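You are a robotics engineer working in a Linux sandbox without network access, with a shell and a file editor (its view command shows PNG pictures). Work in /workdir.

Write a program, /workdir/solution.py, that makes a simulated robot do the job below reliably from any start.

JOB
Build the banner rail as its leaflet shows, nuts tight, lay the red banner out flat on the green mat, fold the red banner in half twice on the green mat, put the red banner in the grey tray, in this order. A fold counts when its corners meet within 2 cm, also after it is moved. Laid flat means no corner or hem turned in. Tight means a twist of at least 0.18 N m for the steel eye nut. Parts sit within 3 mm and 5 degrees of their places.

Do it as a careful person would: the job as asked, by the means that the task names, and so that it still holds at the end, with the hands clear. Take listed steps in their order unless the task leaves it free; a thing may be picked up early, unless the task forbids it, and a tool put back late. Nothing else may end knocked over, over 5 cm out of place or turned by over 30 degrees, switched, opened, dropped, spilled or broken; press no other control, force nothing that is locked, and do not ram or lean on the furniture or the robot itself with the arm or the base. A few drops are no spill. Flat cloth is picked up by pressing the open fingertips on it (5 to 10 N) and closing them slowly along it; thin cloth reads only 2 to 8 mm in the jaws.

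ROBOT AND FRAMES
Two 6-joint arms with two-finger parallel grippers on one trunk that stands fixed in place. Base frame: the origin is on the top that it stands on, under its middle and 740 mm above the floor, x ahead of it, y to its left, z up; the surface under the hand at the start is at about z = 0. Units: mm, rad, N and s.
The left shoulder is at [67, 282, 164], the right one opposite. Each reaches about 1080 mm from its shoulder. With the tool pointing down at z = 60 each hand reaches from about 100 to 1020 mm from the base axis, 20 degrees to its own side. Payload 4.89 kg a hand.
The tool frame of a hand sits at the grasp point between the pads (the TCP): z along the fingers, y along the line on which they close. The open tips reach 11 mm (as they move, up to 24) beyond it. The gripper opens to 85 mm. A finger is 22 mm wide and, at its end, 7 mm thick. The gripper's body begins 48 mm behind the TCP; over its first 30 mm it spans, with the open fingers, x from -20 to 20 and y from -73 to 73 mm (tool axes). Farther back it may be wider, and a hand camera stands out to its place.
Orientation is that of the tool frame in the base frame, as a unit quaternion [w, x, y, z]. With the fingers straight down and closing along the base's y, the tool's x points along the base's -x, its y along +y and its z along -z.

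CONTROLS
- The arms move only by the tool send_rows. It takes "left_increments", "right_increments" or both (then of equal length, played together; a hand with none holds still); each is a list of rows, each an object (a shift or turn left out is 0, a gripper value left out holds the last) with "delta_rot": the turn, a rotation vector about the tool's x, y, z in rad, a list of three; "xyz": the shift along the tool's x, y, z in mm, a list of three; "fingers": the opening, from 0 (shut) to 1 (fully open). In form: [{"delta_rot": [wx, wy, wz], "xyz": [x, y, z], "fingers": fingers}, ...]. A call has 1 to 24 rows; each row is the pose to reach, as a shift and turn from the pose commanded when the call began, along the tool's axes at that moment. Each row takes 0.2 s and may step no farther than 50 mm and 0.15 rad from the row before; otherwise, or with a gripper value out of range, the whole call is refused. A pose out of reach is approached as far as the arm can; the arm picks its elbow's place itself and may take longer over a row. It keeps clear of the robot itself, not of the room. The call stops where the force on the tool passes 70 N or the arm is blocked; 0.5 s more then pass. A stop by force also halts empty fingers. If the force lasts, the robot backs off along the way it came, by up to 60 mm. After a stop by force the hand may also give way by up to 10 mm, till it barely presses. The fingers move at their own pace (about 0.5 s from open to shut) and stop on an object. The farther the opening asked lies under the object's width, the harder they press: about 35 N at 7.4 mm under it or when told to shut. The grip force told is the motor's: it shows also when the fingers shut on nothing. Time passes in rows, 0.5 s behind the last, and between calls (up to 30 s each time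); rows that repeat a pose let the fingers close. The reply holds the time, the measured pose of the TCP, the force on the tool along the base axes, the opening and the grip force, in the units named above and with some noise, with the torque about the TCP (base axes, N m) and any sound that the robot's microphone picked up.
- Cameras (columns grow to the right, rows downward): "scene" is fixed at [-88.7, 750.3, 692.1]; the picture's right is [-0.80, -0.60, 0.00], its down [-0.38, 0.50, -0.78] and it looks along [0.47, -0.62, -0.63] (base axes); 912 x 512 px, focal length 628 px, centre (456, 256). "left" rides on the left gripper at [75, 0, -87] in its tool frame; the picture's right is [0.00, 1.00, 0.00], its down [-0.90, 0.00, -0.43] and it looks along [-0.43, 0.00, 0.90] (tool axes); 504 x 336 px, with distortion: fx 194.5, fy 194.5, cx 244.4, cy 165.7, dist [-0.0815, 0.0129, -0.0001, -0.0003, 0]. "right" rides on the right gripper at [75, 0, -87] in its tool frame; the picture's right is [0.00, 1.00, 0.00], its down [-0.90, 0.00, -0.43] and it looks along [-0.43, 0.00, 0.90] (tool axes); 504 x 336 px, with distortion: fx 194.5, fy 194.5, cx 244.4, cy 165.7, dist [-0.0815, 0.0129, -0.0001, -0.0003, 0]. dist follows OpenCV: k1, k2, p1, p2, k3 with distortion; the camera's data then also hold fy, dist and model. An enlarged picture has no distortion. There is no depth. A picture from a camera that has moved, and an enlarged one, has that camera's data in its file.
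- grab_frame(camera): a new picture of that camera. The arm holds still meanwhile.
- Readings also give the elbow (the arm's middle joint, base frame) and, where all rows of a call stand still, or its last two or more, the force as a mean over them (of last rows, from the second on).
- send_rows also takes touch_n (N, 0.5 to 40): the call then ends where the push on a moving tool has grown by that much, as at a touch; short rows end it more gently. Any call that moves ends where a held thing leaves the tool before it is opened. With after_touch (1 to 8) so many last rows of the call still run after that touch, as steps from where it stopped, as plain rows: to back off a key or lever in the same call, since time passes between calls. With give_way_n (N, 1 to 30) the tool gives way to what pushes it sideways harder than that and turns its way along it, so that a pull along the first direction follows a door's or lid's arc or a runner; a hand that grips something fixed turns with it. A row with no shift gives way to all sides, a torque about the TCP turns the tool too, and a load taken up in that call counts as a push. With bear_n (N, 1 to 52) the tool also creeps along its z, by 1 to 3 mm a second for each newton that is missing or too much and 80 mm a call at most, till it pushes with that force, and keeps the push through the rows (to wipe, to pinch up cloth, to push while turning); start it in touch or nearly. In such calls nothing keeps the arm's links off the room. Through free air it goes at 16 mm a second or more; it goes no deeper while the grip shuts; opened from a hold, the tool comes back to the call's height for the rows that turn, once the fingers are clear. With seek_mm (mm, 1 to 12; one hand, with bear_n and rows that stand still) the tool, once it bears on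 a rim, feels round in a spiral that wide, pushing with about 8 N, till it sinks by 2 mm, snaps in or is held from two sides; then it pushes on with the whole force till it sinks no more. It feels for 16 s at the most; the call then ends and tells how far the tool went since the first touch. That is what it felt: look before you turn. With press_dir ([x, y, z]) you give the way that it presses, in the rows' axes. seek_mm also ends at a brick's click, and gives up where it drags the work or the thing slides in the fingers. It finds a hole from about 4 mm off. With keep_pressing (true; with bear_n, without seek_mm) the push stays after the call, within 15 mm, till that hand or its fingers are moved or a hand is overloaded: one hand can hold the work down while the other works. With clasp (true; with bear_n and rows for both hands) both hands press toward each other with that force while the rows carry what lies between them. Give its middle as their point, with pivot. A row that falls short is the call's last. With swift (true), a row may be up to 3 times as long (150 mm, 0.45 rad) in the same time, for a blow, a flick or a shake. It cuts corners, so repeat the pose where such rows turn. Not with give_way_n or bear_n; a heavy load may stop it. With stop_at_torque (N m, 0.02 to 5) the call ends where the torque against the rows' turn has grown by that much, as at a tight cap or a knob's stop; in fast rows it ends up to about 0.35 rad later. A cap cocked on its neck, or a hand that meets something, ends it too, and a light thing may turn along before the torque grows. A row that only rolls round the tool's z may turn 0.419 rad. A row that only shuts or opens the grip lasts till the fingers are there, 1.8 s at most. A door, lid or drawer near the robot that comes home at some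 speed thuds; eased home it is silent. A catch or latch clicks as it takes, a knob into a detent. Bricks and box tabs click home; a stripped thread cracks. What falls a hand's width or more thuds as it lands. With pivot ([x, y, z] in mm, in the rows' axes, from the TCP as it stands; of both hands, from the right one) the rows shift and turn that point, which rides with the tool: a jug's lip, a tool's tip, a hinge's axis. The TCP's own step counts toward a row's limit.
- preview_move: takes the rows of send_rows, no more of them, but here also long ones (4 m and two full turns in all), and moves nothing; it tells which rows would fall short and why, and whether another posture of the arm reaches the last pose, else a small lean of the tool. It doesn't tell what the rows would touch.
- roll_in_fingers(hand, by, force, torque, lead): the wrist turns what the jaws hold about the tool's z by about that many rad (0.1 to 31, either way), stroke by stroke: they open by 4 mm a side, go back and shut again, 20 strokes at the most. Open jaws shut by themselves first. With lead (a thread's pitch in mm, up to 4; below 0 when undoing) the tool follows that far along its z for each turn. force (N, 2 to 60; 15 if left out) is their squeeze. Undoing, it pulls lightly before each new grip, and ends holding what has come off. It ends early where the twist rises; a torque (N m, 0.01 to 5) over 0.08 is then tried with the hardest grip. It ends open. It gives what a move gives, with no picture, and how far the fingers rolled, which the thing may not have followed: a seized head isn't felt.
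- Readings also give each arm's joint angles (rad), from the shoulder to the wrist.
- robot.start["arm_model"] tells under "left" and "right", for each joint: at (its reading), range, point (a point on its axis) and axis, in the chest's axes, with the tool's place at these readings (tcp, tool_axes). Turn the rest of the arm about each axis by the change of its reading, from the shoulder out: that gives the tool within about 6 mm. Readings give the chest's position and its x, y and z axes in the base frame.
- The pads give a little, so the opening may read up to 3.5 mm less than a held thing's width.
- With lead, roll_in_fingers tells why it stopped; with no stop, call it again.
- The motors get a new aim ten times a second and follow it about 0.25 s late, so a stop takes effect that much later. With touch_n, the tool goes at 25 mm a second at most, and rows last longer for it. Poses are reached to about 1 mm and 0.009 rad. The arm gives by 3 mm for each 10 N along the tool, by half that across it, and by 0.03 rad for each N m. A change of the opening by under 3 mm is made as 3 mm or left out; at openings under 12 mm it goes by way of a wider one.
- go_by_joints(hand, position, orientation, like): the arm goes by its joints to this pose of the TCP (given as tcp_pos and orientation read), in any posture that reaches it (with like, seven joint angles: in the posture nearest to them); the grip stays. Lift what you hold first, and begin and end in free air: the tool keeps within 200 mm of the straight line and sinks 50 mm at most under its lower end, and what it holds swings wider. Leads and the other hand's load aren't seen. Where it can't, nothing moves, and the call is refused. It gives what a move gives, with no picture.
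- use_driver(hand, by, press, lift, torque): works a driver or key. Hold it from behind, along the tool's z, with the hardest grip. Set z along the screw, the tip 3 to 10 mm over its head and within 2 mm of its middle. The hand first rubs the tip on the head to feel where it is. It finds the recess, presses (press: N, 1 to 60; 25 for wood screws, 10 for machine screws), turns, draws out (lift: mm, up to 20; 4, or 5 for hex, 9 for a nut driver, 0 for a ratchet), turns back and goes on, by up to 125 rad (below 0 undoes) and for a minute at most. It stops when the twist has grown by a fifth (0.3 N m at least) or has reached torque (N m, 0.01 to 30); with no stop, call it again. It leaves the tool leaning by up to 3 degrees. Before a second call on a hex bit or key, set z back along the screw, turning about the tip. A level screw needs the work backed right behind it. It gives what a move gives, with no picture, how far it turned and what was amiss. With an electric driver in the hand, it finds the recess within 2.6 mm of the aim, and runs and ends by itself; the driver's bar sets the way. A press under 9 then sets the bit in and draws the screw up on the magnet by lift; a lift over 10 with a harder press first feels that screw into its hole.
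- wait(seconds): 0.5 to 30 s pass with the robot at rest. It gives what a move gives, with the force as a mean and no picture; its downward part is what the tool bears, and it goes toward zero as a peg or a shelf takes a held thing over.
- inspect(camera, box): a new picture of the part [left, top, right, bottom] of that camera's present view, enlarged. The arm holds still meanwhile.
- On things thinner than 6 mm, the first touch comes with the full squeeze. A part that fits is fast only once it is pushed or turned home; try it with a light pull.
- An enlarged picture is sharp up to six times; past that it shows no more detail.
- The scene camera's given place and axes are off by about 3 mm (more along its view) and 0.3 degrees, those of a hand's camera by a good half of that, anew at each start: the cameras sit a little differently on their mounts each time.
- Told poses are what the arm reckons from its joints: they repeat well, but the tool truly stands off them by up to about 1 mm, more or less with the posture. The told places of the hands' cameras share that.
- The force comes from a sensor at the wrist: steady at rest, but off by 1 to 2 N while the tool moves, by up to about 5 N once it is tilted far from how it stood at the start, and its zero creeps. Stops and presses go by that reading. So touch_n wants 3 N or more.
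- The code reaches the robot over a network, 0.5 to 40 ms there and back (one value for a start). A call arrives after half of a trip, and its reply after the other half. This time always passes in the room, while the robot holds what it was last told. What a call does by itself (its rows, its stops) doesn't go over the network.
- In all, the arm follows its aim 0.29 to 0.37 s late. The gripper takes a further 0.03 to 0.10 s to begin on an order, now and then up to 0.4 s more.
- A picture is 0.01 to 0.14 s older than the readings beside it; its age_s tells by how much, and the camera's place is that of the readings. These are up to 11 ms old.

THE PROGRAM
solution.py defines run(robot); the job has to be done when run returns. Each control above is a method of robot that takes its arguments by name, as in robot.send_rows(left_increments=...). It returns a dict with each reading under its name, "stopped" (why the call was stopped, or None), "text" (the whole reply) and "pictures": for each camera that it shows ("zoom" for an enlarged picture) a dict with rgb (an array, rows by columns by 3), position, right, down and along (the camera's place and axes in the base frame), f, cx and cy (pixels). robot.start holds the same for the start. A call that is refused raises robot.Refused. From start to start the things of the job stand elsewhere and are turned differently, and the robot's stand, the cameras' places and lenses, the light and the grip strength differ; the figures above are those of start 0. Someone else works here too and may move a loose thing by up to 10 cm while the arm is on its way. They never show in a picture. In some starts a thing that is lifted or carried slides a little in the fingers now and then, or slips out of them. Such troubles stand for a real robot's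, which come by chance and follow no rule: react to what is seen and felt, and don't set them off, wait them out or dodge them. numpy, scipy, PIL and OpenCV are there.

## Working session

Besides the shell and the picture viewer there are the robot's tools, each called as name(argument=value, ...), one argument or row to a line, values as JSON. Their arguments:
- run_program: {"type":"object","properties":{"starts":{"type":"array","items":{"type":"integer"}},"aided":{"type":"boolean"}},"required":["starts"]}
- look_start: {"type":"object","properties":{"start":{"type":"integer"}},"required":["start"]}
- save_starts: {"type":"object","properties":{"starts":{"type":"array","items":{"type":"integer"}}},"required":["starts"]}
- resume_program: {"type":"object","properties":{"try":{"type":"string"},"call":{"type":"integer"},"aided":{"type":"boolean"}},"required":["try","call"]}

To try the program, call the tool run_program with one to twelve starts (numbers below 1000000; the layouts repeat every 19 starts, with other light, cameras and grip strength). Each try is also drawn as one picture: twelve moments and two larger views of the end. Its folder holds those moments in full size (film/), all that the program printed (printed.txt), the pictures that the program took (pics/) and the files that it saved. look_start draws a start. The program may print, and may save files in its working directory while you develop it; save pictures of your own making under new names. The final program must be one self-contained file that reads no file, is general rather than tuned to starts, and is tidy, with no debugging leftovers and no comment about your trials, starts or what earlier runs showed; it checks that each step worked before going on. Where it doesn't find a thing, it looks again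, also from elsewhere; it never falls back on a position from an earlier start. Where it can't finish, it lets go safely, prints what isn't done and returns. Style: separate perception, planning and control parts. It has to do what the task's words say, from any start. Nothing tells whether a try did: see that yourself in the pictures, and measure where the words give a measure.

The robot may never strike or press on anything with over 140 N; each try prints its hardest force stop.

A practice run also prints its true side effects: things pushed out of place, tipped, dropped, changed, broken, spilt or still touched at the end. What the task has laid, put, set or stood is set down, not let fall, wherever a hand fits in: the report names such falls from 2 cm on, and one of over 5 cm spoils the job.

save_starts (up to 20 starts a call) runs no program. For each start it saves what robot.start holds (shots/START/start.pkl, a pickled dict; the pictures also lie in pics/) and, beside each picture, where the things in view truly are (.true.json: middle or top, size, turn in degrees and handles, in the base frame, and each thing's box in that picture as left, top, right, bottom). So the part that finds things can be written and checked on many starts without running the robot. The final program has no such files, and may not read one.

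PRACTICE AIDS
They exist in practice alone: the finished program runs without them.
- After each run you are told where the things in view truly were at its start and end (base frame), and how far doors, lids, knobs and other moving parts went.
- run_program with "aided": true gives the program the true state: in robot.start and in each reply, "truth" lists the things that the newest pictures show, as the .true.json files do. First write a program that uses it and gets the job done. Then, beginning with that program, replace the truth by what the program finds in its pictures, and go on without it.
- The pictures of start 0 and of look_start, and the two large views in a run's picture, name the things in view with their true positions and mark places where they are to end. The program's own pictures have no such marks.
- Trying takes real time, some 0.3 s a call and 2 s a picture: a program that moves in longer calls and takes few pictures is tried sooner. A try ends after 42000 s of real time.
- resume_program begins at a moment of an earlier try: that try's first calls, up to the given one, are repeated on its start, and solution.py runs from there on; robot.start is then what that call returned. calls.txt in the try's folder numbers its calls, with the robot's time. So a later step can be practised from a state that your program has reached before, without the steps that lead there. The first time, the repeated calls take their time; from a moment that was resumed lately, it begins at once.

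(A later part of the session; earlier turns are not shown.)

```bash
cd /workdir; cat src/60_rail.py
```

```text
# ======================================================================================
# Control: handling the parts of the kit
# ======================================================================================

LEFT_PARK = (at_height(ARM_BASE["left"] + 480 * direction(2.25), 350), tool(2.25))
RIGHT_STANDBY = (vec(380, -330, 300), tool(0))
OVERVIEW = (vec(345, 0, 440), tool(0))
# Poses from which the table is searched, each with the areas (middle, half size) enlarged from there.
SEARCHES = (
    ((vec(450, 170, 360), tool(0)), ((380, 350, 105, 210), (560, 350, 105, 210), (430, -30, 160, 200))),
    ((vec(230, 170, 360), tool(math.pi, -0.15)), ((210, 350, 105, 210), (30, 300, 105, 200), (140, -30, 160, 200))),
    ((vec(330, 260, 300), tool(math.pi / 2, -0.15)), ((160, 400, 180, 130), (480, 400, 180, 130), (330, 200, 250, 100))),
    ((vec(230, 230, 340), tool(math.pi, -0.45)), ((10, 340, 100, 160), (10, 130, 100, 130))),
    ((vec(330, 150, 340), tool(math.pi / 2)), ((190, 240, 140, 130), (450, 240, 140, 130), (400, 410, 240, 100))),
    ((vec(330, 60, 360), tool(-math.pi / 2)), ((330, 20, 230, 120), (330, -190, 230, 130))),
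    ((vec(400, -300, 360), tool(0)), ((380, -300, 170, 250), (380, -600, 170, 150))),
)


class Bench:
    """Finds, takes and sets down the parts of the kit, and keeps the idle arm out of the way."""

    def __init__(self, arms, eyes, scene):
        self.arms, self.eyes, self.scene = arms, eyes, scene
        self.held = self.first_sight = None
        self.slide_allowed = 1.6

    def clear_for(self, hand):
        idle = other(hand)
        pose = LEFT_PARK if idle == "left" else RIGHT_STANDBY
        if norm(self.arms.position(idle) - pose[0]) > 30:
            self.arms.travel({idle: pose}, 200)

    def reach(self, hand, position, axes, clearance=140.0, **options):
        self.arms.travel({hand: (position, axes)}, clearance, **options)

    def overview(self):
        for shift in (vec(0, 0, 0), vec(40, -120, 30), vec(-40, 60, 30)):
            self.arms.travel({"left": LEFT_PARK, "right": (OVERVIEW[0] + shift, OVERVIEW[1])},
                             340 if self.scene.mat is None else 200)
            view = self.eyes.whole("right")
            mat = find_mat([view])
            if mat:
                self.scene.overview, self.scene.mat = view, mat
                self.scene.leaflet = self.arms.leaflet = find_leaflet(view, mat)
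                self.scene.tray = find_tray(view, beside(mat), vec(260, 200))
                return
        raise Failed("the green mat was not found")

    def search(self, enough, strip_is_loose=False):
        """Looks over the table, pose by pose, until enough() holds."""
        scene, views = self.scene, []
        self.clear_for("right")
        scene.parts = []
        for pose, areas in SEARCHES:
            self.arms.travel({"right": pose}, 200, opening=85)
            new = [(self.eyes.area("right", vec(x, y), vec(dx, dy)), vec(x, y), vec(dx, dy)) for x, y, dx, dy in areas]
            views += [view for view, _, _ in new]
            if strip_is_loose:
                if not scene.studs:
                    scene.rail = find_bar(views, RAIL_TOP, RAIL_SIZE, True) or scene.rail
                scene.strip = find_strip(views)
                if scene.strip:
                    scene.strip.floor = scene.floor_at(scene.strip.xy)
            covered = [Box(box.xy, box.angle, box.size + 14) for box in scene.covered()]
            for view, centre, half in new:
                for xy in find_specks(view, centre, half + 25, covered, scene.posts):
                    if all(norm(xy - part.xy) > 25 for part in scene.parts):
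                        part = fit_part(self.eyes.spot("right", at_height(xy, 10), 40), xy, scene.floor_at(xy))
                        if part and scene.rail_is_clear_of(part):
                            scene.note(part)
            if len(views) > 3 * strip_is_loose and enough():
                return True
        return False

    def calibrate(self):
        """Measures how the right camera sits on its hand, by turning it over the mat's grid."""
        for _ in range(2):
            spot, pictures, poses = at_height(self.scene.free_spot((60, 60)).xy, MAT_TOP), [], []
            for roll, height, aside in ((-2.3, 80, 0), (-0.75, 45, 0), (0.8, 80, 0), (2.35, 45, 0), (2.35, 170, 60)):
                yaw = arm_heading("right", spot) + roll
                self.reach("right", spot + at_height(direction(yaw) * aside, height), tool(yaw), 0 if pictures else 200)
                pictures.append(self.eyes.spot("right", spot, 30).picture)
                poses.append((self.arms.position("right"), self.arms.axes("right")))
            self.eyes.offset["right"] += camera_offset(pictures, poses)
            mount, disagreement = calibrate_mount(pictures, spot)
            if disagreement < 0.8:
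                self.eyes.mount["right"] = mount
                return
            self.overview()

    def look_down(self, point, radius):
        """A picture from close above with the right hand, which leans where it cannot stand upright."""
        self.clear_for("right")
        outward, to_other_arm = heading(point[:2] - ARM_BASE["right"]), heading(ARM_BASE["left"] - point[:2])
        for yaw, pitch in ((0.0, 0.0), (outward, -0.3), (outward, -0.6), (to_other_arm, -0.3), (to_other_arm, -0.6)):
            axes = tool(yaw, pitch)
            position = point + at_height(direction(yaw) * 20, 0) - 75 * axes[:, 2]
            if reach_margin("right", position, axes) > 5 and (
                    norm(position[:2] - ARM_BASE["left"]) > 190
                    or pitch < 0 and self.arms.can_follow("right", self.arms.route("right", (position, axes), 120)[1:])):
                break
        self.reach("right", position, axes, 120)
        return self.eyes.spot("right", point, radius)

    def choose_grasp(self, part):
        for grasp in grasp_options(part, self.scene)[:60]:
            route = self.arms.route(grasp.hand, (grasp.hover, grasp.axes), 140.0)
            self.clear_for(grasp.hand)
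            if self.arms.can_follow(grasp.hand, route[1:] + [(grasp.position, grasp.axes)]):
                return grasp
        self.scene.forget(part.xy)
        raise Mishap(f"no hand reaches the {part.kind}")

    def check_from_hover(self, grasp):
        """The part as seen from above the grasp."""
        part = grasp.part
        view = self.eyes.spot(grasp.hand, at_height(part.xy, part.floor + 10), 38)
        if part.kind == "strip":
            seen = fit_outline(view, strip_sides(part.floor), part.xy, 6, part.angle + vec(-0.03, 0, 0.03))
            aside = abs((seen.xy - part.xy) @ across(direction(part.angle)))
            seen = part if seen.score > 0.3 and aside < (1.5 if grasp.is_plain() else 6) else None
        else:
            self.scene.forget(part.xy)
            seen = find_spacer(view, part.xy) if part.floor == STRIP_TOP else fit_part(view, part.xy, part.floor)
            if seen:
                self.scene.note(seen)
        if seen is None:
            self.scene.parts = []
            raise Mishap(f"the {part.kind} is no longer where it was seen")
        return seen

    def take(self, part):
        """Grips and lifts a part; returns the grasp."""
        for _ in range(3):
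            grasp = self.choose_grasp(part)
            self.reach(grasp.hand, grasp.hover, grasp.axes, opening=grasp.hold.opening)
            seen = self.check_from_hover(grasp)
            if seen.kind == part.kind and norm(seen.xy - part.xy) < 10 and (
                    part.kind == "flat spacer" or abs(math.sin(seen.angle - part.angle)) < 0.35):
                return self.grip(grasp.renewed(seen))
            part = seen
        raise Mishap(f"the {part.kind} looks different at each look")

    def grip(self, grasp):
        arms, hand = self.arms, grasp.hand
        arms.move(hand, grasp.position - 36 * grasp.axes[:, 2], grasp.axes)
        arms.move(hand, grasp.position, grasp.axes, touch_n=8)
        if norm(arms.position(hand) - grasp.position) < 3:
            arms.move(hand, opening=0)
            if self.holds(grasp):
                grasp.position, grasp.axes = arms.position(hand), arms.axes(hand)
                self.held = grasp
                self.first_sight = self.sight_held()
                self.scene.forget(grasp.part.xy)
                arms.move(hand, grasp.position + 8 * UP - 25 * grasp.axes[:, 2], step=20)
                self.expect_held()
                return grasp
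        self.scene.missed.append(grasp)
        self.let_go(hand, grasp.hold.opening + 4)
        raise Mishap(f"the fingers missed the {grasp.part.kind}")

    def holds(self, grasp):
        return -3.6 < self.arms.width(grasp.hand) - grasp.hold.width < 1.5

    def expect_held(self):
        if not self.holds(self.held):
            raise Mishap(f"the {self.held.part.kind} slipped")

    def sight_held(self):
        """Where the camera sees an upright spacer or nut in the right hand, in the hand's axes."""
        grasp, axes = self.held, self.arms.axes("right")
        if not grasp.is_plain() or grasp.part.kind not in ("flat spacer", "standing nut"):
            return np.zeros(2)
        foot = self.arms.position("right") + axes @ grasp.foot_in_hand()
        return (find_held(self.eyes.spot("right", foot, 24), grasp.part.kind, foot) - foot[:2]) @ axes[:2, :2]

    def expect_unmoved(self):
        """A part that has slid in the fingers would miss its stud, or catch it askew."""
        self.expect_held()
        if norm(self.sight_held() - self.first_sight) > self.slide_allowed:
            self.slide_allowed += 0.3
            raise Mishap(f"the {self.held.part.kind} has slid in the fingers")

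    def lower(self, hand, position, touch_n=5.0):
        """Goes straight down to a touch, a little past the position at most; returns how far above it ended."""
        self.arms.move(hand, position - 3 * UP, touch_n=touch_n)
        return self.arms.position(hand)[2] - position[2]

    def let_go(self, hand, opening):
        self.arms.move(hand, opening=opening)
        self.arms.shift(hand, -50 * self.arms.axes(hand)[:, 2])
        if self.held and self.held.hand == hand:
            self.held = None

    def set_aside(self):
        """Puts the held part on a bare spot of the mat, turned so that the right hand takes it easily."""
        grasp = self.held
        part, hand = grasp.part, grasp.hand
        spot = self.scene.free_spot(STRIP_SIZE + 20 if part.kind == "strip" else (70, 70))
        turns = np.arange(0, 6, math.pi / 3) if part.kind == "flat spacer" else spot.angle - part.angle + vec(0, math.pi)
        poses = []
        for turned in turns:
            axes = turn(UP * turned) @ (leaned(grasp.axes, grasp.towards, -0.9) if part.kind == "tipped spacer" else grasp.axes)
            offset = axes @ grasp.axes.T @ (grasp.position - at_height(part.xy, part.floor + 7))
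            position = at_height(spot.xy, MAT_TOP + 7) + offset
            cramped = max(0.0, 30 - reach_margin(hand, position, axes))
            poses.append((abs(wrist_roll(hand, position, axes)) + cramped, turned, position, axes))
        _, turned, position, axes = min(poses, key=lambda pose: pose[0])
        self.clear_for(hand)
        self.reach(hand, position + 16 * UP, axes, 130 if self.scene.posts else 95, step=60)
        self.expect_held()
        self.lower(hand, position - 5 * UP, 4.0)
        placed = Sighting(spot.xy, part.angle + turned, 1.0, part.kind.replace("tipped", "flat"), MAT_TOP)
        if part.kind == "strip":
            self.scene.strip = placed
        else:
            self.scene.note(placed)
        self.let_go(hand, grasp.hold.opening + 6)

    def drag_aside(self, strip):
        """Presses on the strip and draws it away from the rail; from the groove beside the mat it goes lengthwise."""
        arms, rail = self.arms, self.scene.rail
        along, side = rail.local(strip.xy)
        position, axes = by_tips(at_height(strip.xy, STRIP_THICKNESS), tool(rail.angle))
        self.clear_for("right")
        self.reach("right", position + STUD_TOP * UP, axes, opening=0)
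        raised = self.lower("right", position, 4.0)
        in_groove = raised < 1 and self.scene.mat.outside(strip.xy) < 20
        goal = rail.point(-200, side) if in_groove else rail.point(along, side + math.copysign(45, side))
        if raised > -2:
            arms.shift("right", at_height(goal - strip.xy, 0), step=norm(goal - strip.xy) / 18, bear_n=8)
        arms.move("right", arms.position("right") + 60 * UP)

    def stand_up(self):
        """Hands a lying nut to the left hand, which holds it by its eye and stands it on the mat."""
        arms, grasp, part = self.arms, self.held, self.held.part
        foot, axis, _ = part_frame(part.kind, part.xy, part.angle, part.floor)
        eye_in_hand = grasp.axes.T @ (foot + EYE_HEIGHT * axis - grasp.position) * (1, 0, 1)
        axis_in_hand = unit(grasp.axes.T @ axis * (1, 0, 1))
        spot = self.scene.free_spot((70, 70)).xy
        side = 1 if axis_in_hand[0] < 0 else -1
        giving = tool(side * math.pi / 2, -side * 0.93)
        axis = giving @ axis_in_hand
        taking = np.c_[-1 * vec(1, 0, 0), np.cross(axis, vec(1, 0, 0)), -axis]
        meeting = at_height(spot, 150)
        self.reach("right", meeting - giving @ eye_in_hand, giving, 140, step=70)
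        self.expect_held()
        arms.travel({"left": (meeting + 75 * axis, taking)}, 300, opening=26)
        arms.move("left", arms.position("right") + arms.axes("right") @ eye_in_hand + 16 * axis, taking, step=25)
        arms.move("left", opening=0)
        taken = Grasp(Sighting(spot, 0.0, 1.0, "standing nut", MAT_TOP), HOLDS["standing nut"][0], "left", 0.0)
        if not self.holds(taken):
            self.let_go("left", 30)
            raise Mishap("the left hand missed the nut's eye")
        self.let_go("right", 40)
        self.held = taken
        arms.move("right", at_height(spot + vec(0, -260), 220), tool(side * math.pi / 2, -side * 0.3), step=70, swing=0.2)
        arms.move("left", taken.position + 12 * UP, taken.axes, step=35)
        self.expect_held()
        self.lower("left", taken.position - 10 * UP, 4.0)
        self.scene.note(taken.part)
        self.let_go("left", 26)

    def recover(self):
        """After a mishap: sets down what is still held, and forgets places that may have changed."""
        arms, grasp = self.arms, self.held
        if grasp and self.holds(grasp):
            try:
                self.set_aside()
            except Mishap:
                self.lower(grasp.hand, at_height(arms.position(grasp.hand), 26), 4.0)
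        if self.held:
            self.let_go(grasp.hand, grasp.hold.opening + 6)
            self.scene.parts = []


# ======================================================================================
# Control: building the rail
# ======================================================================================

SPACER_TOP = STRIP_TOP + SPACER_HEIGHT
WRIST_RANGE = 2.85
THREAD_OVERRUN = 0.1  # the thread takes whole half turns and this much more; the eyes end along the rail
THREAD_PITCH, SNUG_TORQUE, TIGHT_TORQUE = 1.0, 0.13, 0.33
# Where a nut is tried on its stud, from the middle outwards; it drops on within about a millimetre.
TAPS = [at_height(radius * direction(2 * math.pi * k / count), 0)
        for radius, count in ((0.0, 1), (1.5, 6), (2.8, 12)) for k in range(count)]


class RailBuilder:
    """Puts the strip, the spacers and the eye nuts on the rail's studs, as the leaflet shows."""

    def __init__(self, arms, eyes, scene, bench):
        self.arms, self.eyes, self.scene, self.bench = arms, eyes, scene, bench
        self.home, self.strip_tries = [], 0

    def build(self):
        self.find_kit()
        self.bench.calibrate()
        self.achieve(self.fit_strip, self.has_strip, "the strip is not on the rail")
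        for index in range(2):
            self.achieve(lambda: self.fit_spacer(index), lambda: self.has_spacer(index), "a spacer is not on its stud")
        for index in range(2):
            self.achieve(lambda: self.fit_nut(index), lambda: len(self.scene.posts) > index, "an eye nut is not tight")
        if not self.seat_rail():
            print("the rail is built, but one end lies on the rim of its cradle")

    def achieve(self, step, is_done, complaint):
        """Repeats a step until its result is seen."""
        for attempt in range(12):
            try:
                if attempt and is_done():
                    return
                step()
            except Mishap as mishap:
                print("trying again:", mishap)
                self.bench.recover()
        raise Failed(complaint)

    def find_kit(self):
        if not self.bench.search(lambda: self.scene.rail and self.scene.strip, strip_is_loose=True):
            raise Failed("the rail and its strip were not both found")

    def look_at_stud(self, xy, foot):
        """Where the bare stud near xy stands, and whether the strip is on it."""
        view = self.bench.look_down(at_height(xy, STUD_TOP - 10), 32)
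        seen = fit_outline(view, stud(foot), xy, 9, blur=0.6)
        if seen.score < 0.25:
            raise Mishap("a stud was not seen")
        light = max(shade_round(view, at_height(seen.xy + side * 22 * self.scene.rail.basis[0], STRIP_TOP), 4.0)[1]
                    for side in (-1, 1))
        return seen.xy, light < 0.28

    def measure_rail(self, foot):
        """Measures both studs; tells whether the strip lies on them."""
        looks = [self.look_at_stud(self.scene.rail.point(s * STUD_OFFSET), foot) for s in (-1, 1)]
        span = looks[1][0] - looks[0][0]
        if abs(norm(span) - 2 * STUD_OFFSET) > 2:
            raise Mishap("the studs were not seen clearly")
        self.scene.studs = [look[0] for look in looks]
        self.home = self.home or list(self.scene.studs)
        self.scene.rail = Box(np.mean(self.scene.studs, 0), heading(span), RAIL_SIZE)
        return all(look[1] for look in looks)

    def measure_strip(self):
        strip, holes = self.scene.strip, []
        for angle in (strip.angle, strip.angle + math.pi):
            hole = at_height(strip.xy + STUD_OFFSET * direction(angle), strip.floor + STRIP_THICKNESS)
            view = self.bench.look_down(hole, 43)
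            holes.append(fit_outline(view, strip_end(strip.floor), hole[:2], 9, angle + vec(-0.04, 0, 0.04), 0.6))
        span = holes[0].xy - holes[1].xy
        if min(hole.score for hole in holes) < 0.25 or abs(norm(span) - 2 * STUD_OFFSET) > 2.5:
            raise Mishap("the strip's holes were not seen")
        return Sighting((holes[0].xy + holes[1].xy) / 2, heading(span), 1.0, "strip", strip.floor)

    def fit_strip(self):
        """Puts the strip on the studs; one that cannot be gripped as it lies is only drawn aside."""
        bench, scene = self.bench, self.scene
        if scene.strip is None:
            self.find_kit()
        cradle, half = scene.covered()[0], STRIP_SIZE[0] / 2 * direction(scene.strip.angle)
        if scene.strip.kind != "strip" or cradle.outside(scene.strip.xy) < 30:
            return bench.drag_aside(scene.strip)
        leaning = cradle.outside(scene.strip.xy + np.outer(np.linspace(-1, 1, 13), half)).min() < 12
        self.strip_tries += 1
        if leaning or self.strip_tries % 4 == 0 or not bench.choose_grasp(scene.strip).is_plain():
            bench.take(scene.strip)
            bench.set_aside()
        scene.studs = []
        self.measure_rail(RAIL_TOP)
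        grasp = bench.take(self.measure_strip())
        self.thread_on(scene.rail.xy, RAIL_TOP, wrap(scene.rail.angle - grasp.part.angle, math.pi))

    def has_strip(self):
        self.scene.strip = None
        try:
            return self.measure_rail(STRIP_TOP)
        except Mishap:
            return False

    def poise(self, xy, seat, turned):
        """Brings the held part, turned by this angle, over the studs; returns the hand's place for it on its seat."""
        grasp = self.bench.held
        axes = turn(UP * turned) @ grasp.axes
        seated = at_height(xy, seat) - axes @ grasp.foot_in_hand()
        above = seated + (STUD_TOP + 11 - seat) * UP
        self.bench.reach("right", above, axes, above[2] + (32 if self.scene.posts else 7), step=60)
        self.bench.expect_unmoved()
        return seated

    def thread_on(self, xy, seat, turned):
        """Lowers the held strip or spacer over the studs and lets it go; a jammed one is not pulled off again."""
        arms, bench, grasp = self.arms, self.bench, self.bench.held
        seated = self.poise(xy, seat, turned)
        above = seated + (STUD_TOP + 3 - seat) * UP
        unloaded = arms.move_and_weigh("right", above, 12)
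        bench.expect_held()
        if bench.lower("right", seated) > 1.3 and bench.holds(grasp):
            arms.roll("right", 0, 1, bear_n=8, seek_mm=3)
        ended = arms.position("right")
        if bench.holds(grasp) and -4 < ended[2] - seated[2] < 6:
            return bench.let_go("right", grasp.hold.opening)
        if arms.move_and_weigh("right", at_height(ended, above[2] + 6), 4) > unloaded + 0.7:
            bench.lower("right", ended)
            bench.let_go("right", grasp.hold.opening)
        raise Mishap(f"the {grasp.part.kind} did not go on")

    def tap_on(self, xy, turned):
        """Taps the held nut about on the stud's top until it drops on; dragging it there would unseat the rail."""
        arms, bench = self.arms, self.bench
        centred = self.poise(xy, STUD_TOP, turned)
        aside = 5 * arms.axes("right")[:, 1]
        arms.shift("right", aside)
        rim = bench.lower("right", centred + aside - 2 * UP, 3.0) - 2
        for tap in TAPS if rim > -4.5 else ():
            spot = centred + tap + rim * UP
            arms.follow([{"right": (at_height(point, spot[2] + 3),)} for point in (arms.position("right"), spot)])
            bench.expect_held()
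            sunk = -bench.lower("right", spot, 3.0)
            if sunk > 1.2:
                return
            rim -= min(sunk, 0.3)
        arms.shift("right", 15 * UP)
        raise Mishap("the nut did not go on")

    def fetch(self, kind, lying):
        """Gets a part of this kind into the right hand, upright; returns the grasp."""
        bench, scene = self.bench, self.scene

        def wanted():
            return [part for part in scene.parts if part.kind in (kind, lying)]

        for _ in range(4):
            if not wanted() and not bench.search(wanted):
                raise Failed(f"no {kind.split()[1]} was found")
            grasp = bench.take(min(wanted(), key=lambda part: (part.kind != kind, -part.floor, norm(part.xy - scene.mat.xy))))
            if grasp.is_plain() and grasp.part.kind == kind:
                return grasp
            if grasp.is_plain() and grasp.part.kind == "lying nut":
                bench.stand_up()
            else:
                bench.set_aside()
        raise Mishap(f"no {kind} is in the hand")

    def fit_spacer(self, index):
        grasp = self.fetch("flat spacer", "tipped spacer")
        self.thread_on(self.scene.studs[index], STRIP_TOP, -grasp.yaw)

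    def has_spacer(self, index):
        """Looks at a stud and measures it anew; a spacer that stands beside it is noted as a loose part."""
        xy = self.scene.studs[index]
        view = self.bench.look_down(at_height(xy, STUD_TOP - 10), 32)
        spacer = find_spacer(view, xy)
        if spacer and norm(spacer.xy - xy) > 8:
            self.scene.note(spacer)
            return False
        seen = (fit_outline(view, stud(SPACER_TOP), spacer.xy, 0.8, blur=0.3) if spacer
                else fit_outline(view, stud(STRIP_TOP), xy, 9, blur=0.6))
        if seen.score < 0.25:
            raise Mishap("a stud was not seen")
        self.scene.studs[index] = seen.xy
        return spacer is not None

    def fit_nut(self, index):
        if not self.has_spacer(index):
            return self.fit_spacer(index)
        grasp = self.fetch("standing nut", "lying nut")
        wound = arm_heading("right", at_height(self.scene.studs[index], 90)) + WRIST_RANGE
        yaw = wound - (wound - self.scene.rail.angle - THREAD_OVERRUN) % math.pi
        self.tap_on(self.scene.studs[index], yaw - grasp.yaw)
        self.screw_down(self.home[index])
        self.scene.posts.append(at_height(self.home[index], SPACER_TOP + EYE_HEIGHT + EYE_RADIUS + EYE_WIRE))

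    def screw_down(self, home):
        """Starts the thread under a light push, then turns the nut half a turn at a time until it is tight."""
        arms = self.arms
        arms.roll("right", 0, 1, bear_n=6)
        height, turned = arms.position("right")[2], WRIST_RANGE - arms.joints("right")[-1]
        arms.roll("right", turned, 0.39, bear_n=6)
        for _ in range(18):
            if not self.regrip(home, height - THREAD_PITCH * turned / (2 * math.pi)):
                break
            rest, start = arms.twist("right"), arms.joints("right")[-1]
            snug = arms.roll("right", math.pi, 0.4, bear_n=4, stop_at_torque=SNUG_TORQUE)["stopped"]
            if snug and self.tighten(rest):
                self.bench.let_go("right", 40)
                if turned < 3 * 2 * math.pi:
                    raise Failed("an eye nut jammed before it was down")
                return
            turned += arms.joints("right")[-1] - start
        self.bench.let_go("right", 40)
        raise Mishap("the nut did not come tight")

    def regrip(self, xy, height):
        """Lets the nut's eye go, turns back by half a turn and takes it again."""
        position, axes = at_height(xy, height), leveled(self.arms.aim["right"][1])
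        stages = [(position, axes, None), (None, None, 40)]
        stages += [(None, axes @ turn(UP * -math.pi * k / 2)) for k in (1, 2)] + [(None, None, 0)]
        self.arms.follow([{"right": stage} for stage in stages], swing=0.42)
        return self.bench.holds(self.bench.held)

    def tighten(self, rest):
        """Turns on slowly; tells whether the full twist was reached before the wrist ran out of room."""
        arms = self.arms
        while arms.joints("right")[-1] < 2.9:
            twist = arms.twist("right") - rest
            if twist < -0.06:
                arms.roll("right", 0.07, 0.04)
            elif twist > TIGHT_TORQUE - 0.04 or arms.roll("right", min(0.7, 3.0 - arms.joints("right")[-1]), 0.03,
                                                         stop_at_torque=TIGHT_TORQUE - twist)["stopped"]:
                return True
        return False

    def feel_strip(self, end):
        """Touches the strip near this end of the rail; returns how far above its proper height it lies."""
        rail = self.scene.rail
        position, axes = by_tips(at_height(rail.point(70 * end), STRIP_TOP), tool(rail.angle))
        self.bench.reach("right", position + 16 * UP, axes, opening=0)
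        return self.bench.lower("right", position, 4.0)

    def seat_rail(self):
        """Rubs an end that has ridden up back into the cradle; tells whether the rail lies in it."""
        for inward, aside in ((12, 0), (0, 8), (0, -12), (12, 0), (0, 12), (12, 0), (0, 0)):
            raised, end = max((self.feel_strip(end), end) for end in (1, -1))
            if raised < 3:
                break
            self.feel_strip(end)
            self.arms.shift("right", at_height(vec(-end * inward, aside) @ self.scene.rail.basis, 0), step=0.8, bear_n=6)
        self.arms.shift("right", 80 * UP)
        return raised < 3
```

```bash
cd /workdir; cat src/70_cloth.py
```

```text
# ======================================================================================
# Control: handling cloth
# ======================================================================================

SURVEY_HALF = vec(200, 340)
LOOKOUTS = ((400, -480), (250, -100), (480, 100))


class Fingers:
    """Looks at the banner, pinches it up, carries it, lets it go and slides it."""

    def __init__(self, arms, eyes, scene):
        self.arms, self.eyes, self.scene = arms, eyes, scene

    def standby(self, hand):
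        return at_height(on_mat(self.scene.mat, 30, SIDE[hand] * 440), 280), tool(ahead_of(self.scene.mat))

    def look_over(self, xy, height=370.0):
        """Takes the right hand high above a place, and the left one out of its way."""
        arms, mat = self.arms, self.scene.mat
        away = xy - ARM_BASE["right"]
        xy = ARM_BASE["right"] + unit(away) * np.clip(norm(away), 290, 750)
        if arms.position("left")[1] < xy[1] + 120 or norm(arms.position("left") - arms.position("right")) < 300:
            aside = aloft("right", at_height(on_mat(mat, -60, -190), 230), ahead_of(mat))
            arms.travel({"left": self.standby("left"), "right": aside}, 140, opening=44)
        arms.travel({"left": self.standby("left"), "right": (at_height(xy, height), tool(ahead_of(mat)))}, 140, opening=44)

    def survey(self):
        """The banner as the right hand sees it from above."""
        mat = self.scene.mat
        self.look_over(on_mat(mat, -20, 0))
        cloth = find_cloth(self.eyes.area("right", mat.xy, SURVEY_HALF), mat, mat.xy, SURVEY_HALF)
        if cloth and not cloth.cut_off:
            return cloth
        for lookout in (None,) + LOOKOUTS:
            if lookout:
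                self.look_over(vec(*lookout))
            cloth = find_cloth(self.eyes.whole("right"), mat, mat.xy, vec(400, 700), 2.5)
            if cloth:
                self.look_over(vec(cloth.centre[0] + 30, min(cloth.centre[1], mat.xy[1] + 120)))
                return find_cloth(self.eyes.area("right", cloth.centre, 290), mat, cloth.centre, 290) or cloth
        raise Failed("the banner is not to be seen")

    def find_raised_corner(self, sheet):
        """The index of a corner that stands up, or None. Seen from outside, such a corner seems cut short."""
        self.arms.travel({hand: self.standby(hand) for hand in HANDS}, 140, opening=44)
        gaps = []
        for index, corner in enumerate(sheet.corners):
            near = find_cloth(self.eyes.area(HANDS[index // 2], corner, 110), self.scene.mat, corner, 110)
            gaps.append(near.tip_near(corner).gap if near else 0.0)
        return int(np.argmax(gaps)) if max(gaps) > RAISED_GAP else None

    def tips(self, hand):
        position, axes = self.arms.aim[hand]
        return position + TIP_REACH * axes[:, 2]

    def holds(self, hand):
        return self.arms.width(hand) > 0.4

    def carry(self, stages, **options):
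        """Follows stages with cloth in the hands that they name."""
        self.arms.follow(stages, **options)
        for hand in HANDS:
            goals = [stage[hand][0] for stage in stages if hand in stage]
            if goals and not self.holds(hand):
                raise Mishap(f"the banner slipped out of the {hand} hand")
            if goals:
                self.arms.expect_at(hand, goals[-1], 15.0)

    def rise(self, hands, height, step=30):
        self.arms.follow([{hand: (self.arms.position(hand) + height * UP,) for hand in hands}], step=step)

    def come_over(self, touches, cloth, thickness):
        """Brings the hands over their spots and sees that the cloth, if one is given, lies where it lay."""
        over = {touch.hand: hovering(touch, 76)[:2] for touch in touches}
        idle = other(touches[0].hand)
        if idle not in over and not 0.4 < self.arms.width(idle) < 16:
            over[idle] = self.standby(idle)
        self.arms.travel(over, 130, opening=max(touches[0].opening, 20))
        if cloth:
            self.expect_unmoved(touches[-1], cloth, 1.5 * thickness)

    def come_down(self, touches, cloth, thickness):
        self.come_over(touches, cloth, thickness)
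        self.arms.follow([{touch.hand: hovering(touch, thickness) for touch in touches}], step=30)

    def expect_unmoved(self, touch, cloth, slack):
        """Compares what a hand sees round its spot with the cloth as it was seen before."""
        near = find_cloth(self.eyes.area(touch.hand, touch.spot, 100), self.scene.mat, touch.spot, 100, 2.0)
        if near:
            depths = cloth.depth(near.plan.xy[near.plan.seen])
            if np.mean(np.where(near.mask[near.plan.seen], depths < -slack, depths > slack)) < 0.06:
                return
        raise Mishap("the banner is no longer where it was seen")

    def press(self, strokes, force, gap):
        """Presses on the cloth, gap below the fingertips, and runs {hand: [(level shift, opening)]} on it."""
        tracks = {}
        for hand, stroke in strokes.items():
            position, axes = self.arms.aim[hand]
            tracks[hand] = [(position, axes, None)] * (3 + math.ceil(gap / 3)) + [
                (position + at_height(shift, 0), axes, opening) for shift, opening in stroke]
        self.arms.play(tracks, bear_n=force)

    def pinch(self, pinches, cloth, thickness):
        """Pinches the cloth up a little; puts it back and says so if a hand has nothing."""
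        self.come_down(pinches, cloth, thickness)
        count = max(3, round(pinches[0].opening / 15))
        strokes = {pinch.hand: [(pinch.inward * share * pinch.drift * pinch.opening / 2, pinch.opening * (1 - share))
                                for share in [*np.arange(1, count + 1) / count, 1]] for pinch in pinches}
        self.press(strokes, 7.0, thickness)
        self.rise(strokes, 25, 13)
        caught = all(map(self.holds, strokes))
        if not caught:
            self.rise(strokes, -20, 20)
            self.unpinch(pinches)
        return caught

    def unpinch(self, pinches, extra=0.0):
        """Sets the fingertips down and spreads the ridge between them, the outer one going further by extra."""
        self.press({pinch.hand: [(-pinch.inward * share * (pinch.drift * pinch.opening / 2 + extra), pinch.opening * share)
                                 for share in (1 / 3, 2 / 3, 1, 1)] for pinch in pinches}, 5.0, 6.0)
        self.rise([pinch.hand for pinch in pinches], 60)

    def draw_off(self, hand, position, axes):
        """Eases the jaws and takes them off the cloth by way of a pose, which lays the held ridge down."""
        halfway = (self.arms.aim[hand][0] + position) / 2
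        self.arms.follow([{hand: pose} for pose in (
            (None, None, 18), (halfway, axes), (position, axes, 38), (), (position + 50 * UP,))], step=25)

    def back_off(self, hand, lift=3.0):
        """Lifts the jaws a little, so that they open clear of what lies beneath, and backs them straight off the cloth."""
        tips, axes = self.tips(hand), self.arms.aim[hand][1]
        self.arms.follow([{hand: (*in_reach(hand, tips + rise * UP - back * axes[:, 2], axes), opening), "rows": 2}
                          for rise, back, opening in ((lift, 0, None), (lift, 0, 16), (lift, 45, 16), (45, 45, 38))])

    def slide(self, slides, cloth=None):
        """Feels for the banner, leans on it by the arms' own spring and moves it over the mat."""
        arms = self.arms
        self.come_down(slides, cloth, 6.0)
        self.press({slide.hand: [] for slide in slides}, 6.0, 9.0)
        starts = {slide.hand: arms.position(slide.hand) + 6.0 * arms.GIVE * slide.axes[:, 2] for slide in slides}
        arms.follow([{slide.hand: (starts[slide.hand] + at_height(share * slide.shift, 0),) for slide in slides}
                     for share in (0, 1)], step=12)
        self.rise(starts, 40)

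    def wipe(self, wipes, cloth):
        """Runs the shut fingertips just clear of the cloth, which tips over what stands up, and presses at the end."""
        self.come_over(wipes, cloth, 6.0)
        self.arms.follow([{wipe.hand: hovering(wipe._replace(spot=wipe.spot + share * wipe.shift), gap) for wipe in wipes}
                          for share, gap in ((0, 5), (0.24, 4.5), (0.44, 8), (0.76, 7), (1, 4))], step=25)
        self.press({wipe.hand: [] for wipe in wipes}, 8.0, 4.0)
        self.arms.follow([{wipe.hand: (self.arms.position(wipe.hand) + height * UP, None, opening) for wipe in wipes}
                          for height, opening in ((20, 0), (50, 30))])

    def recover(self):
        """After a mishap: lays what is still held on the mat, and draws the hands up and out."""
        arms, mat = self.arms, self.scene.mat
        holding = [hand for hand in HANDS if 0.4 < arms.width(hand) < 16]
        if holding:
            spread = 130 if len(holding) > 1 else 190
            yaws = {hand: split_yaw(arms.aim[hand][1])[0] for hand in holding}
            lift = {hand: aloft(hand, at_height(self.tips(hand), max(self.tips(hand)[2], 110)), yaws[hand]) for hand in holding}
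            over, down = ({hand: aloft(hand, at_height(on_mat(mat, 30, SIDE[hand] * spread), height), yaws[hand])
                           for hand in holding} for height in (110, 22))
            arms.follow([lift, over, down], step=40)
        arms.follow([{hand: (None, None, 44) for hand in HANDS}])
        for hand in HANDS:
            self.withdraw(hand)

    def withdraw(self, hand):
        """Draws a hand up and out; where the robot itself is in the way, it first edges aside."""
        for _ in range(5):
            tips = self.tips(hand)
            away = tips[:2] - ARM_BASE[hand]
            clear = at_height(ARM_BASE[hand] + unit(away) * max(norm(away), 270), np.clip(tips[2] + 30, 110, 400))
            position, axes = in_reach(hand, clear, self.arms.aim[hand][1])
            self.arms.move(hand, position, axes)
            if norm(self.arms.position(hand) - position) < 10 or not self.arms.edge_aside(hand):
                return


class Spreader:
    """Opens the banner.

    Hung from one corner it trails the opposite one. Laid by these two it shows a third, which has a
    long hem in common with the first; laid by that hem it opens. What is left is slid out.
    """

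    def __init__(self, arms, eyes, scene, fingers):
        self.arms, self.eyes, self.scene, self.fingers = arms, eyes, scene, fingers
        self.misses, self.hem_lays, self.corner_lays, self.held_side = 0, 0, 0, 0.0
        self.pulled_side = self.bunch = None
        self.tried = []  # what was done to the open banner since it was last laid

    def improve(self, sheet):
        """Takes one step toward a flat banner."""
        if not (sheet.is_open() and self.smooth(sheet) or self.by_hem(sheet)):
            self.by_corners(sheet.cloth)

    def lay_down_corner(self, sheet):
        """Lays the flat banner anew by the hem on which a corner stands up; tells whether there was one."""
        index = self.fingers.find_raised_corner(sheet) if self.corner_lays < 3 else None
        if index is not None:
            self.corner_lays, self.held_side = self.corner_lays + 1, 1.0 if index in (1, 2) else -1.0
            if not self.by_hem(sheet):
                self.by_corners(sheet.cloth)
        return index is not None

    def smooth(self, sheet):
        """Wipes the tips down, then pulls out slack and opens corners by turns; tells whether there is hope in it."""
        tried, index = self.tried, int(np.argmax(sheet.gaps))
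        if "wipe" not in tried:
            tried.append("wipe")
            for count, wipes in enumerate(corner_wipes(sheet, self.scene)):
                self.fingers.wipe(wipes, None if count else sheet.cloth)
            return True
        if not sheet.lies_on(self.scene.mat, 8):
            slides = placing_slides(sheet, self.scene) if tried.count("place") < 3 else None
            if slides:
                tried.append("place")
                self.fingers.slide(slides, sheet.cloth)
            return bool(slides)
        wide = sheet.gaps[index] > 2.4 * EAR_GAP
        if sheet.gaps[index] >= EAR_GAP and (tried[-1] == "stretch" or wide and tried[-1] != "scrape"):
            moves = scrape_slides(sheet, index, self.scene) if tried.count("scrape") < 2 else None
            if moves:
                tried.append("scrape")
                self.fingers.slide(moves[0], sheet.cloth)
                self.fingers.slide(moves[1])
                return True
            if wide:
                return False
        self.pulled_side, slides = stretch_slides(sheet, self.scene, self.pulled_side, 17 + 4 * tried.count("stretch"))
        if not slides or tried.count("stretch") >= 4:
            return False
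        tried.append("stretch")
        self.fingers.slide(slides, sheet.cloth)
        return True

    def pinch(self, pinches, cloth, thickness):
        self.misses += 1
        if not self.fingers.pinch(pinches, cloth, thickness):
            raise Mishap("the fingers did not get the banner")
        self.misses = 0

    def by_hem(self, sheet):
        """Lays the banner by the ends of a long hem; tells whether it had one worth taking."""
        cloth = sheet.cloth
        if self.misses > 1 or self.hem_lays >= (3 if cloth.area > 0.85 * BANNER_SIZE.prod() else 1):
            return False
        for a, b, side in sorted(long_hems(cloth, self.scene.mat), key=lambda hem: (2 * self.held_side + 1) * hem[2]):
            pinches = [leg_pinch(hand, cloth, tip, [leg_toward(tip, partner.xy, 0.9)], self.scene, 6 * self.misses)
                       for hand, tip, partner in (("left", a, b), ("right", b, a))]
            if all(pinches) and (side != self.held_side or cloth.area > 0.9 * BANNER_SIZE.prod()):
                self.pinch(pinches, cloth, 7)
                self.hem_lays += 1
                self.lay_by_hem(pinches, side)
                return True
        return False

    def by_corners(self, cloth):
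        """Hangs the banner from its likeliest corner, lays it by a diagonal and, if it can, goes on to a hem."""
        first, front = self.take_first_corner(cloth)
        self.hem_lays, self.held_side, self.bunch, self.tried = 0, 0.0, None, []
        self.draw_out(first, cloth.centre)
        second = self.take_opposite_corner()
        if second is None:
            self.bunch = self.fingers.tips("right")[:2]
            return self.let_go_of(first)
        self.lay([second, first], 1, 215, (-150, 120), 440, 0)
        self.fingers.unpinch([second], 20)
        third = self.take_next_corner(first) if front else None
        if third is None:
            return self.fingers.unpinch([first], 20)
        self.lay_by_hem([third, first], -1)

    def take_first_corner(self, cloth):
        """Returns the right hand's pinch and whether it holds the front."""
        options = corner_pinches(cloth, self.scene, self.bunch)[:2]
        if self.misses >= len(options):
            options += filter(lambda option: option[0], [(heap_pinch("right", cloth, self.scene), False)])
< truncated lines 285-311 >
...ws": 2}], step=30)

    def look_from_left(self, middle, half):
        mat = self.scene.mat
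        self.arms.travel({"left": (at_height(on_mat(mat, -25, 120), 310), tool(ahead_of(mat)))}, 200, opening=44)
        if not self.fingers.holds("right"):
            raise Mishap("the banner slipped out of the right hand")
        return find_cloth(self.eyes.area("left", middle, half), mat, middle, half)

    def take_opposite_corner(self):
        """Pinches the trailing end with the left hand."""
        held = self.fingers.tips("right")
        for attempt in range(3):
            cloth = self.look_from_left(on_mat(self.scene.mat, 0, 110), vec(170, 230))
            tips = [tip for tip in (cloth.tips() if cloth else []) if norm(tip.xy - held[:2]) > 270]
            if not tips:
                return None
            tip = max(tips, key=lambda tip: norm(tip.xy - held[:2]) + 12 * cornerness(tip))
            toward = unit(held[:2] - tip.xy)
            legs = sorted(tip.legs, key=lambda leg: -min(leg.length, 80) - 20 * leg.along @ toward)
            pinch = leg_pinch("left", cloth, tip, legs, self.scene, 6 * attempt)
            if pinch and self.fingers.pinch([pinch], cloth, 9):
                pinch.pull_along(toward)
                return pinch
        return None

    def take_next_corner(self, first):
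        """Pinches, with the left hand, a corner on top that has a long hem in common with the right hand's."""
        mat, held = self.scene.mat, self.fingers.tips("right")[:2]
        for attempt in range(2):
            cloth = self.look_from_left(on_mat(mat, -10, 40), vec(190, 260))
            tips = [tip for tip in (cloth.tips() if cloth else []) if 330 < norm(tip.xy - held) < 445
                    and (held - tip.xy) @ direction(ahead_of(mat)) > 100 and leg_toward(tip, held, 0.85)]
            tip = max(tips, key=cornerness, default=None)
            if tip is None or cornerness(tip) < 0 or not tip.front:
                return None
            pinch = leg_pinch("left", cloth, tip, [leg_toward(tip, held, 0.85)], self.scene, 6 * attempt)
            if pinch and self.fingers.pinch([pinch], cloth, 7):
                first.slant = math.pi / 2 * round(first.slant / (math.pi / 2) + 0.5)
                return pinch
        return None

    def lay_by_hem(self, pinches, side):
        self.held_side, self.tried = side, []
        self.lay(pinches, side, 250, (-165, 140) if side > 0 else (185, -108), 375, 45)
        self.fingers.unpinch(pinches, 20)

    def abreast(self, pinches, ahead, left, gap, height):
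        """A stage with both hands side by side over the mat."""
        spots = {hand: on_mat(self.scene.mat, ahead, left + SIDE[hand] * gap / 2) for hand in HANDS}
        return {pinch.hand: aloft(pinch.hand, at_height(spots[pinch.hand], height), pinch.yaw) for pinch in pinches}

    def tauten(self, stage_for, gap, longest):
        """Widens the gap between the hands until the cloth pulls; returns the gap."""
        arms, way = self.arms, at_height(self.scene.mat.basis[0], 0)
        slack = arms.force("right") - arms.force("left")
        while gap < longest:
            pull = (arms.force("right") - arms.force("left") - slack) @ way / 2
            if pull > 0.9:
                return gap - min(10.0, 2 * pull)
            gap = min(longest, gap + (20 if pull < 0.4 else 10))
            self.fingers.carry([stage_for(gap), {}, {}])
        return gap

    def lay(self, pinches, way, depth, course, longest, left):
        """Lifts the banner by two pinches until it hangs by depth, and draws it over the mat as it comes down."""
        mat, (start, end) = self.scene.mat, course
        tips = {hand: self.fingers.tips(hand) for hand in HANDS}
        gap = min(longest, norm(tips["left"] - tips["right"]))
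        changes = {pinch.hand: pinch.turn_to_partner(mat) for pinch in pinches}
        stages = []
        for share, height in ((0.3, 0.5 * depth), (0.65, 0.9 * depth), (1.0, depth + 45)):
            stages.append({})
            for pinch in pinches:
                goal = on_mat(mat, start, left + SIDE[pinch.hand] * gap / 2)
                xy = goal + (1 - share) * (tips[pinch.hand][:2] - goal)
                yaw = pinch.yaw - (1 - share) * changes[pinch.hand]
                stages[-1][pinch.hand] = aloft(pinch.hand, at_height(xy, height), yaw)
        self.fingers.carry(stages + [{"rows": 3}], step=45)
        gap = self.tauten(lambda gap: self.abreast(pinches, start, left, gap, depth + 45), gap, longest)
        stages = [self.abreast(pinches, start + way * ahead, left, gap - 8 * (height < 50), height)
                  for ahead, height in descent(depth, abs(end - start))]
        last = {"rows": 2}
        for pinch in pinches:
            spot = on_mat(mat, end, left + SIDE[pinch.hand] * (gap / 2 - 20))
            axes = stance(pinch.hand, [spot, spot - pinch.inward * 42], pinch.yaw, pinch.opening, self.scene)
            axes = aloft(pinch.hand, at_height(spot, 0), pinch.yaw)[1] if axes is None else axes
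            last[pinch.hand] = by_tips(at_height(spot, MAT_TOP + 7 + 11 * abs(axes[2, 0])), axes)
        self.fingers.carry(stages + [last], step=42)


class Folder:
    """Hangs the banner by its middle and lays it down halved, then turns its far half over onto the near one."""

    def __init__(self, arms, eyes, scene, fingers):
        self.arms, self.eyes, self.scene, self.fingers = arms, eyes, scene, fingers

    def fold(self, sheet, pinches):
        self.first_fold(sheet, pinches)
        self.second_fold(self.find_flap())

    def held_at(self, pinches, middle, height, tilt):
        """A stage with the held line across the mat and the hands leaning to the left by tilt."""
        mat, line, stage = self.scene.mat, pinches[0].spot - pinches[1].spot, {}
        for pinch in pinches:
            spot = middle + direction(ahead_of(mat)) * SIDE[pinch.hand] * norm(line) / 2
            axes = leaned(turn(UP * wrap(ahead_of(mat) - heading(line))) @ pinch.axes, mat.angle, tilt)
            stage[pinch.hand] = in_reach(pinch.hand, at_height(spot, height), axes)
        return stage

    def first_fold(self, sheet, pinches):
        """Ends with the fold between the arms, and its far end still in the left hand."""
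        mat, fingers = self.scene.mat, self.fingers
        if not fingers.pinch(pinches, sheet.cloth, 6):
            raise Mishap("the fingers did not get the banner")
        start, end = fold_course(mat)
        fingers.carry([{pinch.hand: (self.arms.aim[pinch.hand][0] + 100 * UP,) for pinch in pinches},
                       self.held_at(pinches, start, HALF_HANG + 24, 0.3), {"rows": 7}], step=30)
        fingers.carry([self.held_at(pinches, start + (end - start) * run / FOLD_RUN, height, tilt)
                       for run, height, tilt in FOLD_DESCENT], step=30)
        fingers.draw_off("right", *self.held_at(pinches, end + 35 * mat.basis[0], 28, 0.6)["right"])

    def find_flap(self):
        """Looks at the halved banner and sees that its loose hems lie on one another."""
        mat, held = self.scene.mat, self.fingers.tips("left")
        middle = held[:2] - 128 * direction(ahead_of(mat)) - 100 * mat.basis[0]
        self.arms.travel({"right": aloft("right", at_height(middle - 70 * mat.basis[0], 270), ahead_of(mat))}, 85, opening=85)
        cloth = find_cloth(self.eyes.area("right", middle, vec(185, 160)), mat, middle, vec(185, 160))
        sheet = cloth and Sheet(cloth, mat)
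        flap = sheet and Flap(sheet.corners[3], sheet.corners[2], held)
        if not (flap and sheet.has_even_hems() and norm(flap.places["left"] - (HALF_HANG, FOLD_INSET)) < 20):
            raise Mishap("the first fold is not even")
        return flap

    def second_fold(self, flap):
        """Ends with all four corners at the near right, and the first fold at the left."""
        arms, fingers = self.arms, self.fingers
        position, axes = flap.clamping()
        arms.travel({"right": (position - 80 * axes[:, 2], axes)}, 140, opening=85)
        fingers.carry(flap.raising(), step=30)
        self.clamp(position)
        fingers.carry(flap.standing(), step=25)
        fingers.carry(flap.laying(self.find_near_corner(flap)), step=25)
        fingers.back_off("right", lift=7.0)
        fingers.back_off("left")

    def clamp(self, position):
        closing = [{"right": (None, None, opening)} for opening in (65, 45, 28, 12, 0, 0)]
        self.arms.follow([{"right": (position,)}] + closing, step=25)
        if self.arms.width("right") < 1.7:
            self.fingers.back_off("right")
            raise Mishap("the right hand did not get both layers")

    def find_near_corner(self, flap):
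        """Where the corner that stays on the mat has been dragged to."""
        former = flap.near_corner()
        cloth = find_cloth(self.eyes.area("right", former, 85), self.scene.mat, former, 85)
        corner = cloth and cloth.tip_at(np.argmax(cloth.outline @ (flap.inward - flap.along)[:2])).xy
        if corner is None or norm(corner - former) > 40:
            raise Mishap("the banner did not stay on its place")
        return corner


class Stower:
    """Hangs the folded banner by its four corners and lays it down along the tray."""

    def __init__(self, arms, eyes, scene, fingers):
        self.arms, self.eyes, self.scene, self.fingers = arms, eyes, scene, fingers

    def find_tray(self):
        scene = self.scene
        for guess in [scene.tray or beside(scene.mat)] + [Box(xy, ahead_of(scene.mat), TRAY_SIZE) for xy in LOOKOUTS]:
            self.fingers.look_over(guess.xy + (40, 0), 340)
            scene.tray = find_tray(self.eyes.whole("right"), guess, vec(240, 200))
            if scene.tray:
                return
        raise Failed("the grey tray was not found")

    def approach(self, sheet):
        """Finds the tray, brings both hands over the packet and sees that it has not been moved; returns it."""
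        self.find_tray()
        packet = Packet(sheet)
        wide, (position, axes) = packet.arching(85), packet.entering()[0]
        self.arms.travel({"left": hovering(wide, 76)[:2], "right": (position - 130 * axes[:, 2], axes)}, 130, opening=85)
        self.fingers.expect_unmoved(wide, sheet.cloth, 14)
        return packet

    def stow(self, packet):
        arms, fingers, scene = self.arms, self.fingers, self.scene
        self.raise_fold(packet)
        self.clamp(packet)
        arms.travel({"left": fingers.standby("left")}, 140, opening=44)
        fingers.carry(packet.lifting(), step=30)
        arms.travel(packet.over(scene.tray, -60, 275, 1.4), 275, 40, 0.145)
        scene.tray = find_tray(self.eyes.whole("right"), scene.tray, 120) or scene.tray
        fingers.carry(packet.laying(scene.tray), step=25)
        tips, axes, out = fingers.tips("right"), arms.aim["right"][1], at_height(scene.tray.basis[0], 0)
        arms.follow([{"right": (*by_tips(tips + out * run + UP * rise, axes), opening), "rows": 2}
                     for run, rise, opening in ((0, 0, 16), (14, 14, 20), (28, 45, 20), (28, 90, 38))], step=25)

    def raise_fold(self, packet):
        """Lowers both hands, and humps the packet up with the left one."""
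        arms, wide = self.arms, packet.arching(85)
        arms.follow([{"left": hovering(wide, 8.4), "right": (*packet.entering()[0], packet.OPENING)}, {}], step=25)
        self.fingers.press({"left": []}, 7.0, 9.0)
        sunk = arms.aim["left"][0] - hovering(wide, 0)[0]
        openings = (85, 78, 70, 61, 52, 42, 42, 42, 42)
        poses = [hovering(packet.arching(opening), 0) for opening in openings[1:]]
        arms.play({"left": [(position + sunk, axes, opening) for (position, axes, _), opening in zip(poses, openings)]})

    def clamp(self, packet):
        arms = self.arms
        arms.follow([{"right": pose} for pose in packet.entering()[1:]], step=8)
        arms.expect_at("right", packet.entering()[-1][0])
        arms.follow(packet.clamping())
        position = arms.aim["left"][0]
        arms.follow([{"left": (position + 8 * UP, None, 56)}, {"left": (position + 90 * UP,)}], step=30)
        if arms.width("right") < 3.75:
            position, axes = packet.knife(*packet.CLAMPED, 2)
            arms.follow([{"right": (position, axes, packet.OPENING), "rows": 3},
                         {"right": (position - 70 * axes[:, 2],)}], step=25)
            raise Mishap("the right hand did not get all four layers")

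    def survey(self):
        """The banner in the tray, or None if it is not seen there."""
        tray = self.scene.tray
        self.fingers.look_over(tray.xy + (50, 0), 300)
        view = self.eyes.area("right", tray.xy, 200)
        tray = self.scene.tray = find_tray(view, tray, 60) or tray
        return find_cloth(view, Box(tray.xy, tray.angle, TRAY_SIZE - 24), tray.xy, 200, z=TRAY_FLOOR + 5)


class BannerJob:
    """Looks at the banner again and again, and does what its state calls for."""

    def __init__(self, arms, eyes, scene):
        self.scene, self.fingers = scene, Fingers(arms, eyes, scene)
        self.spreader = Spreader(arms, eyes, scene, self.fingers)
        self.folder = Folder(arms, eyes, scene, self.fingers)
        self.stower = Stower(arms, eyes, scene, self.fingers)
        self.folded = False  # both folds went as planned, and no hand has touched the banner since

    def do(self):
        mishaps = 0
        for _ in range(150):
            try:
                if self.step(afresh=mishaps > 2):
                    return
                mishaps = 0
            except Mishap as mishap:
                print("trying again:", mishap)
                mishaps += 1
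                self.fingers.recover()
        raise Failed("the banner did not get into the tray" if self.folded else "the banner did not come flat and folded")

    def step(self, afresh):
        """Takes the next step, or begins afresh; tells whether the banner lies folded in the tray afterwards."""
        mat = self.scene.mat
        sheet = Sheet(self.fingers.survey(), mat)
        if self.folded and not afresh and sheet.is_quartered(2) and sheet.lies_on(mat, 15):
            packet = self.stower.approach(sheet)
            self.folded = False
            self.stower.stow(packet)
            return self.is_stowed()
        self.folded = False
        pinches = sheet.is_flat() and sheet.lies_on(mat, 8) and self.spreader.tried and fold_pinches(sheet, self.scene)
        if afresh:
            self.spreader.by_corners(sheet.cloth)
        elif not pinches:
            self.spreader.improve(sheet)
        elif not self.spreader.lay_down_corner(sheet):
            self.folder.fold(sheet, pinches)
            self.folded = True
        return False

    def is_stowed(self):
        cloth = self.stower.survey()
        sheet = cloth and Sheet(cloth, self.scene.tray)
        return bool(sheet) and sheet.is_quartered(0) and sheet.lies_on(self.scene.tray, 5)
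```

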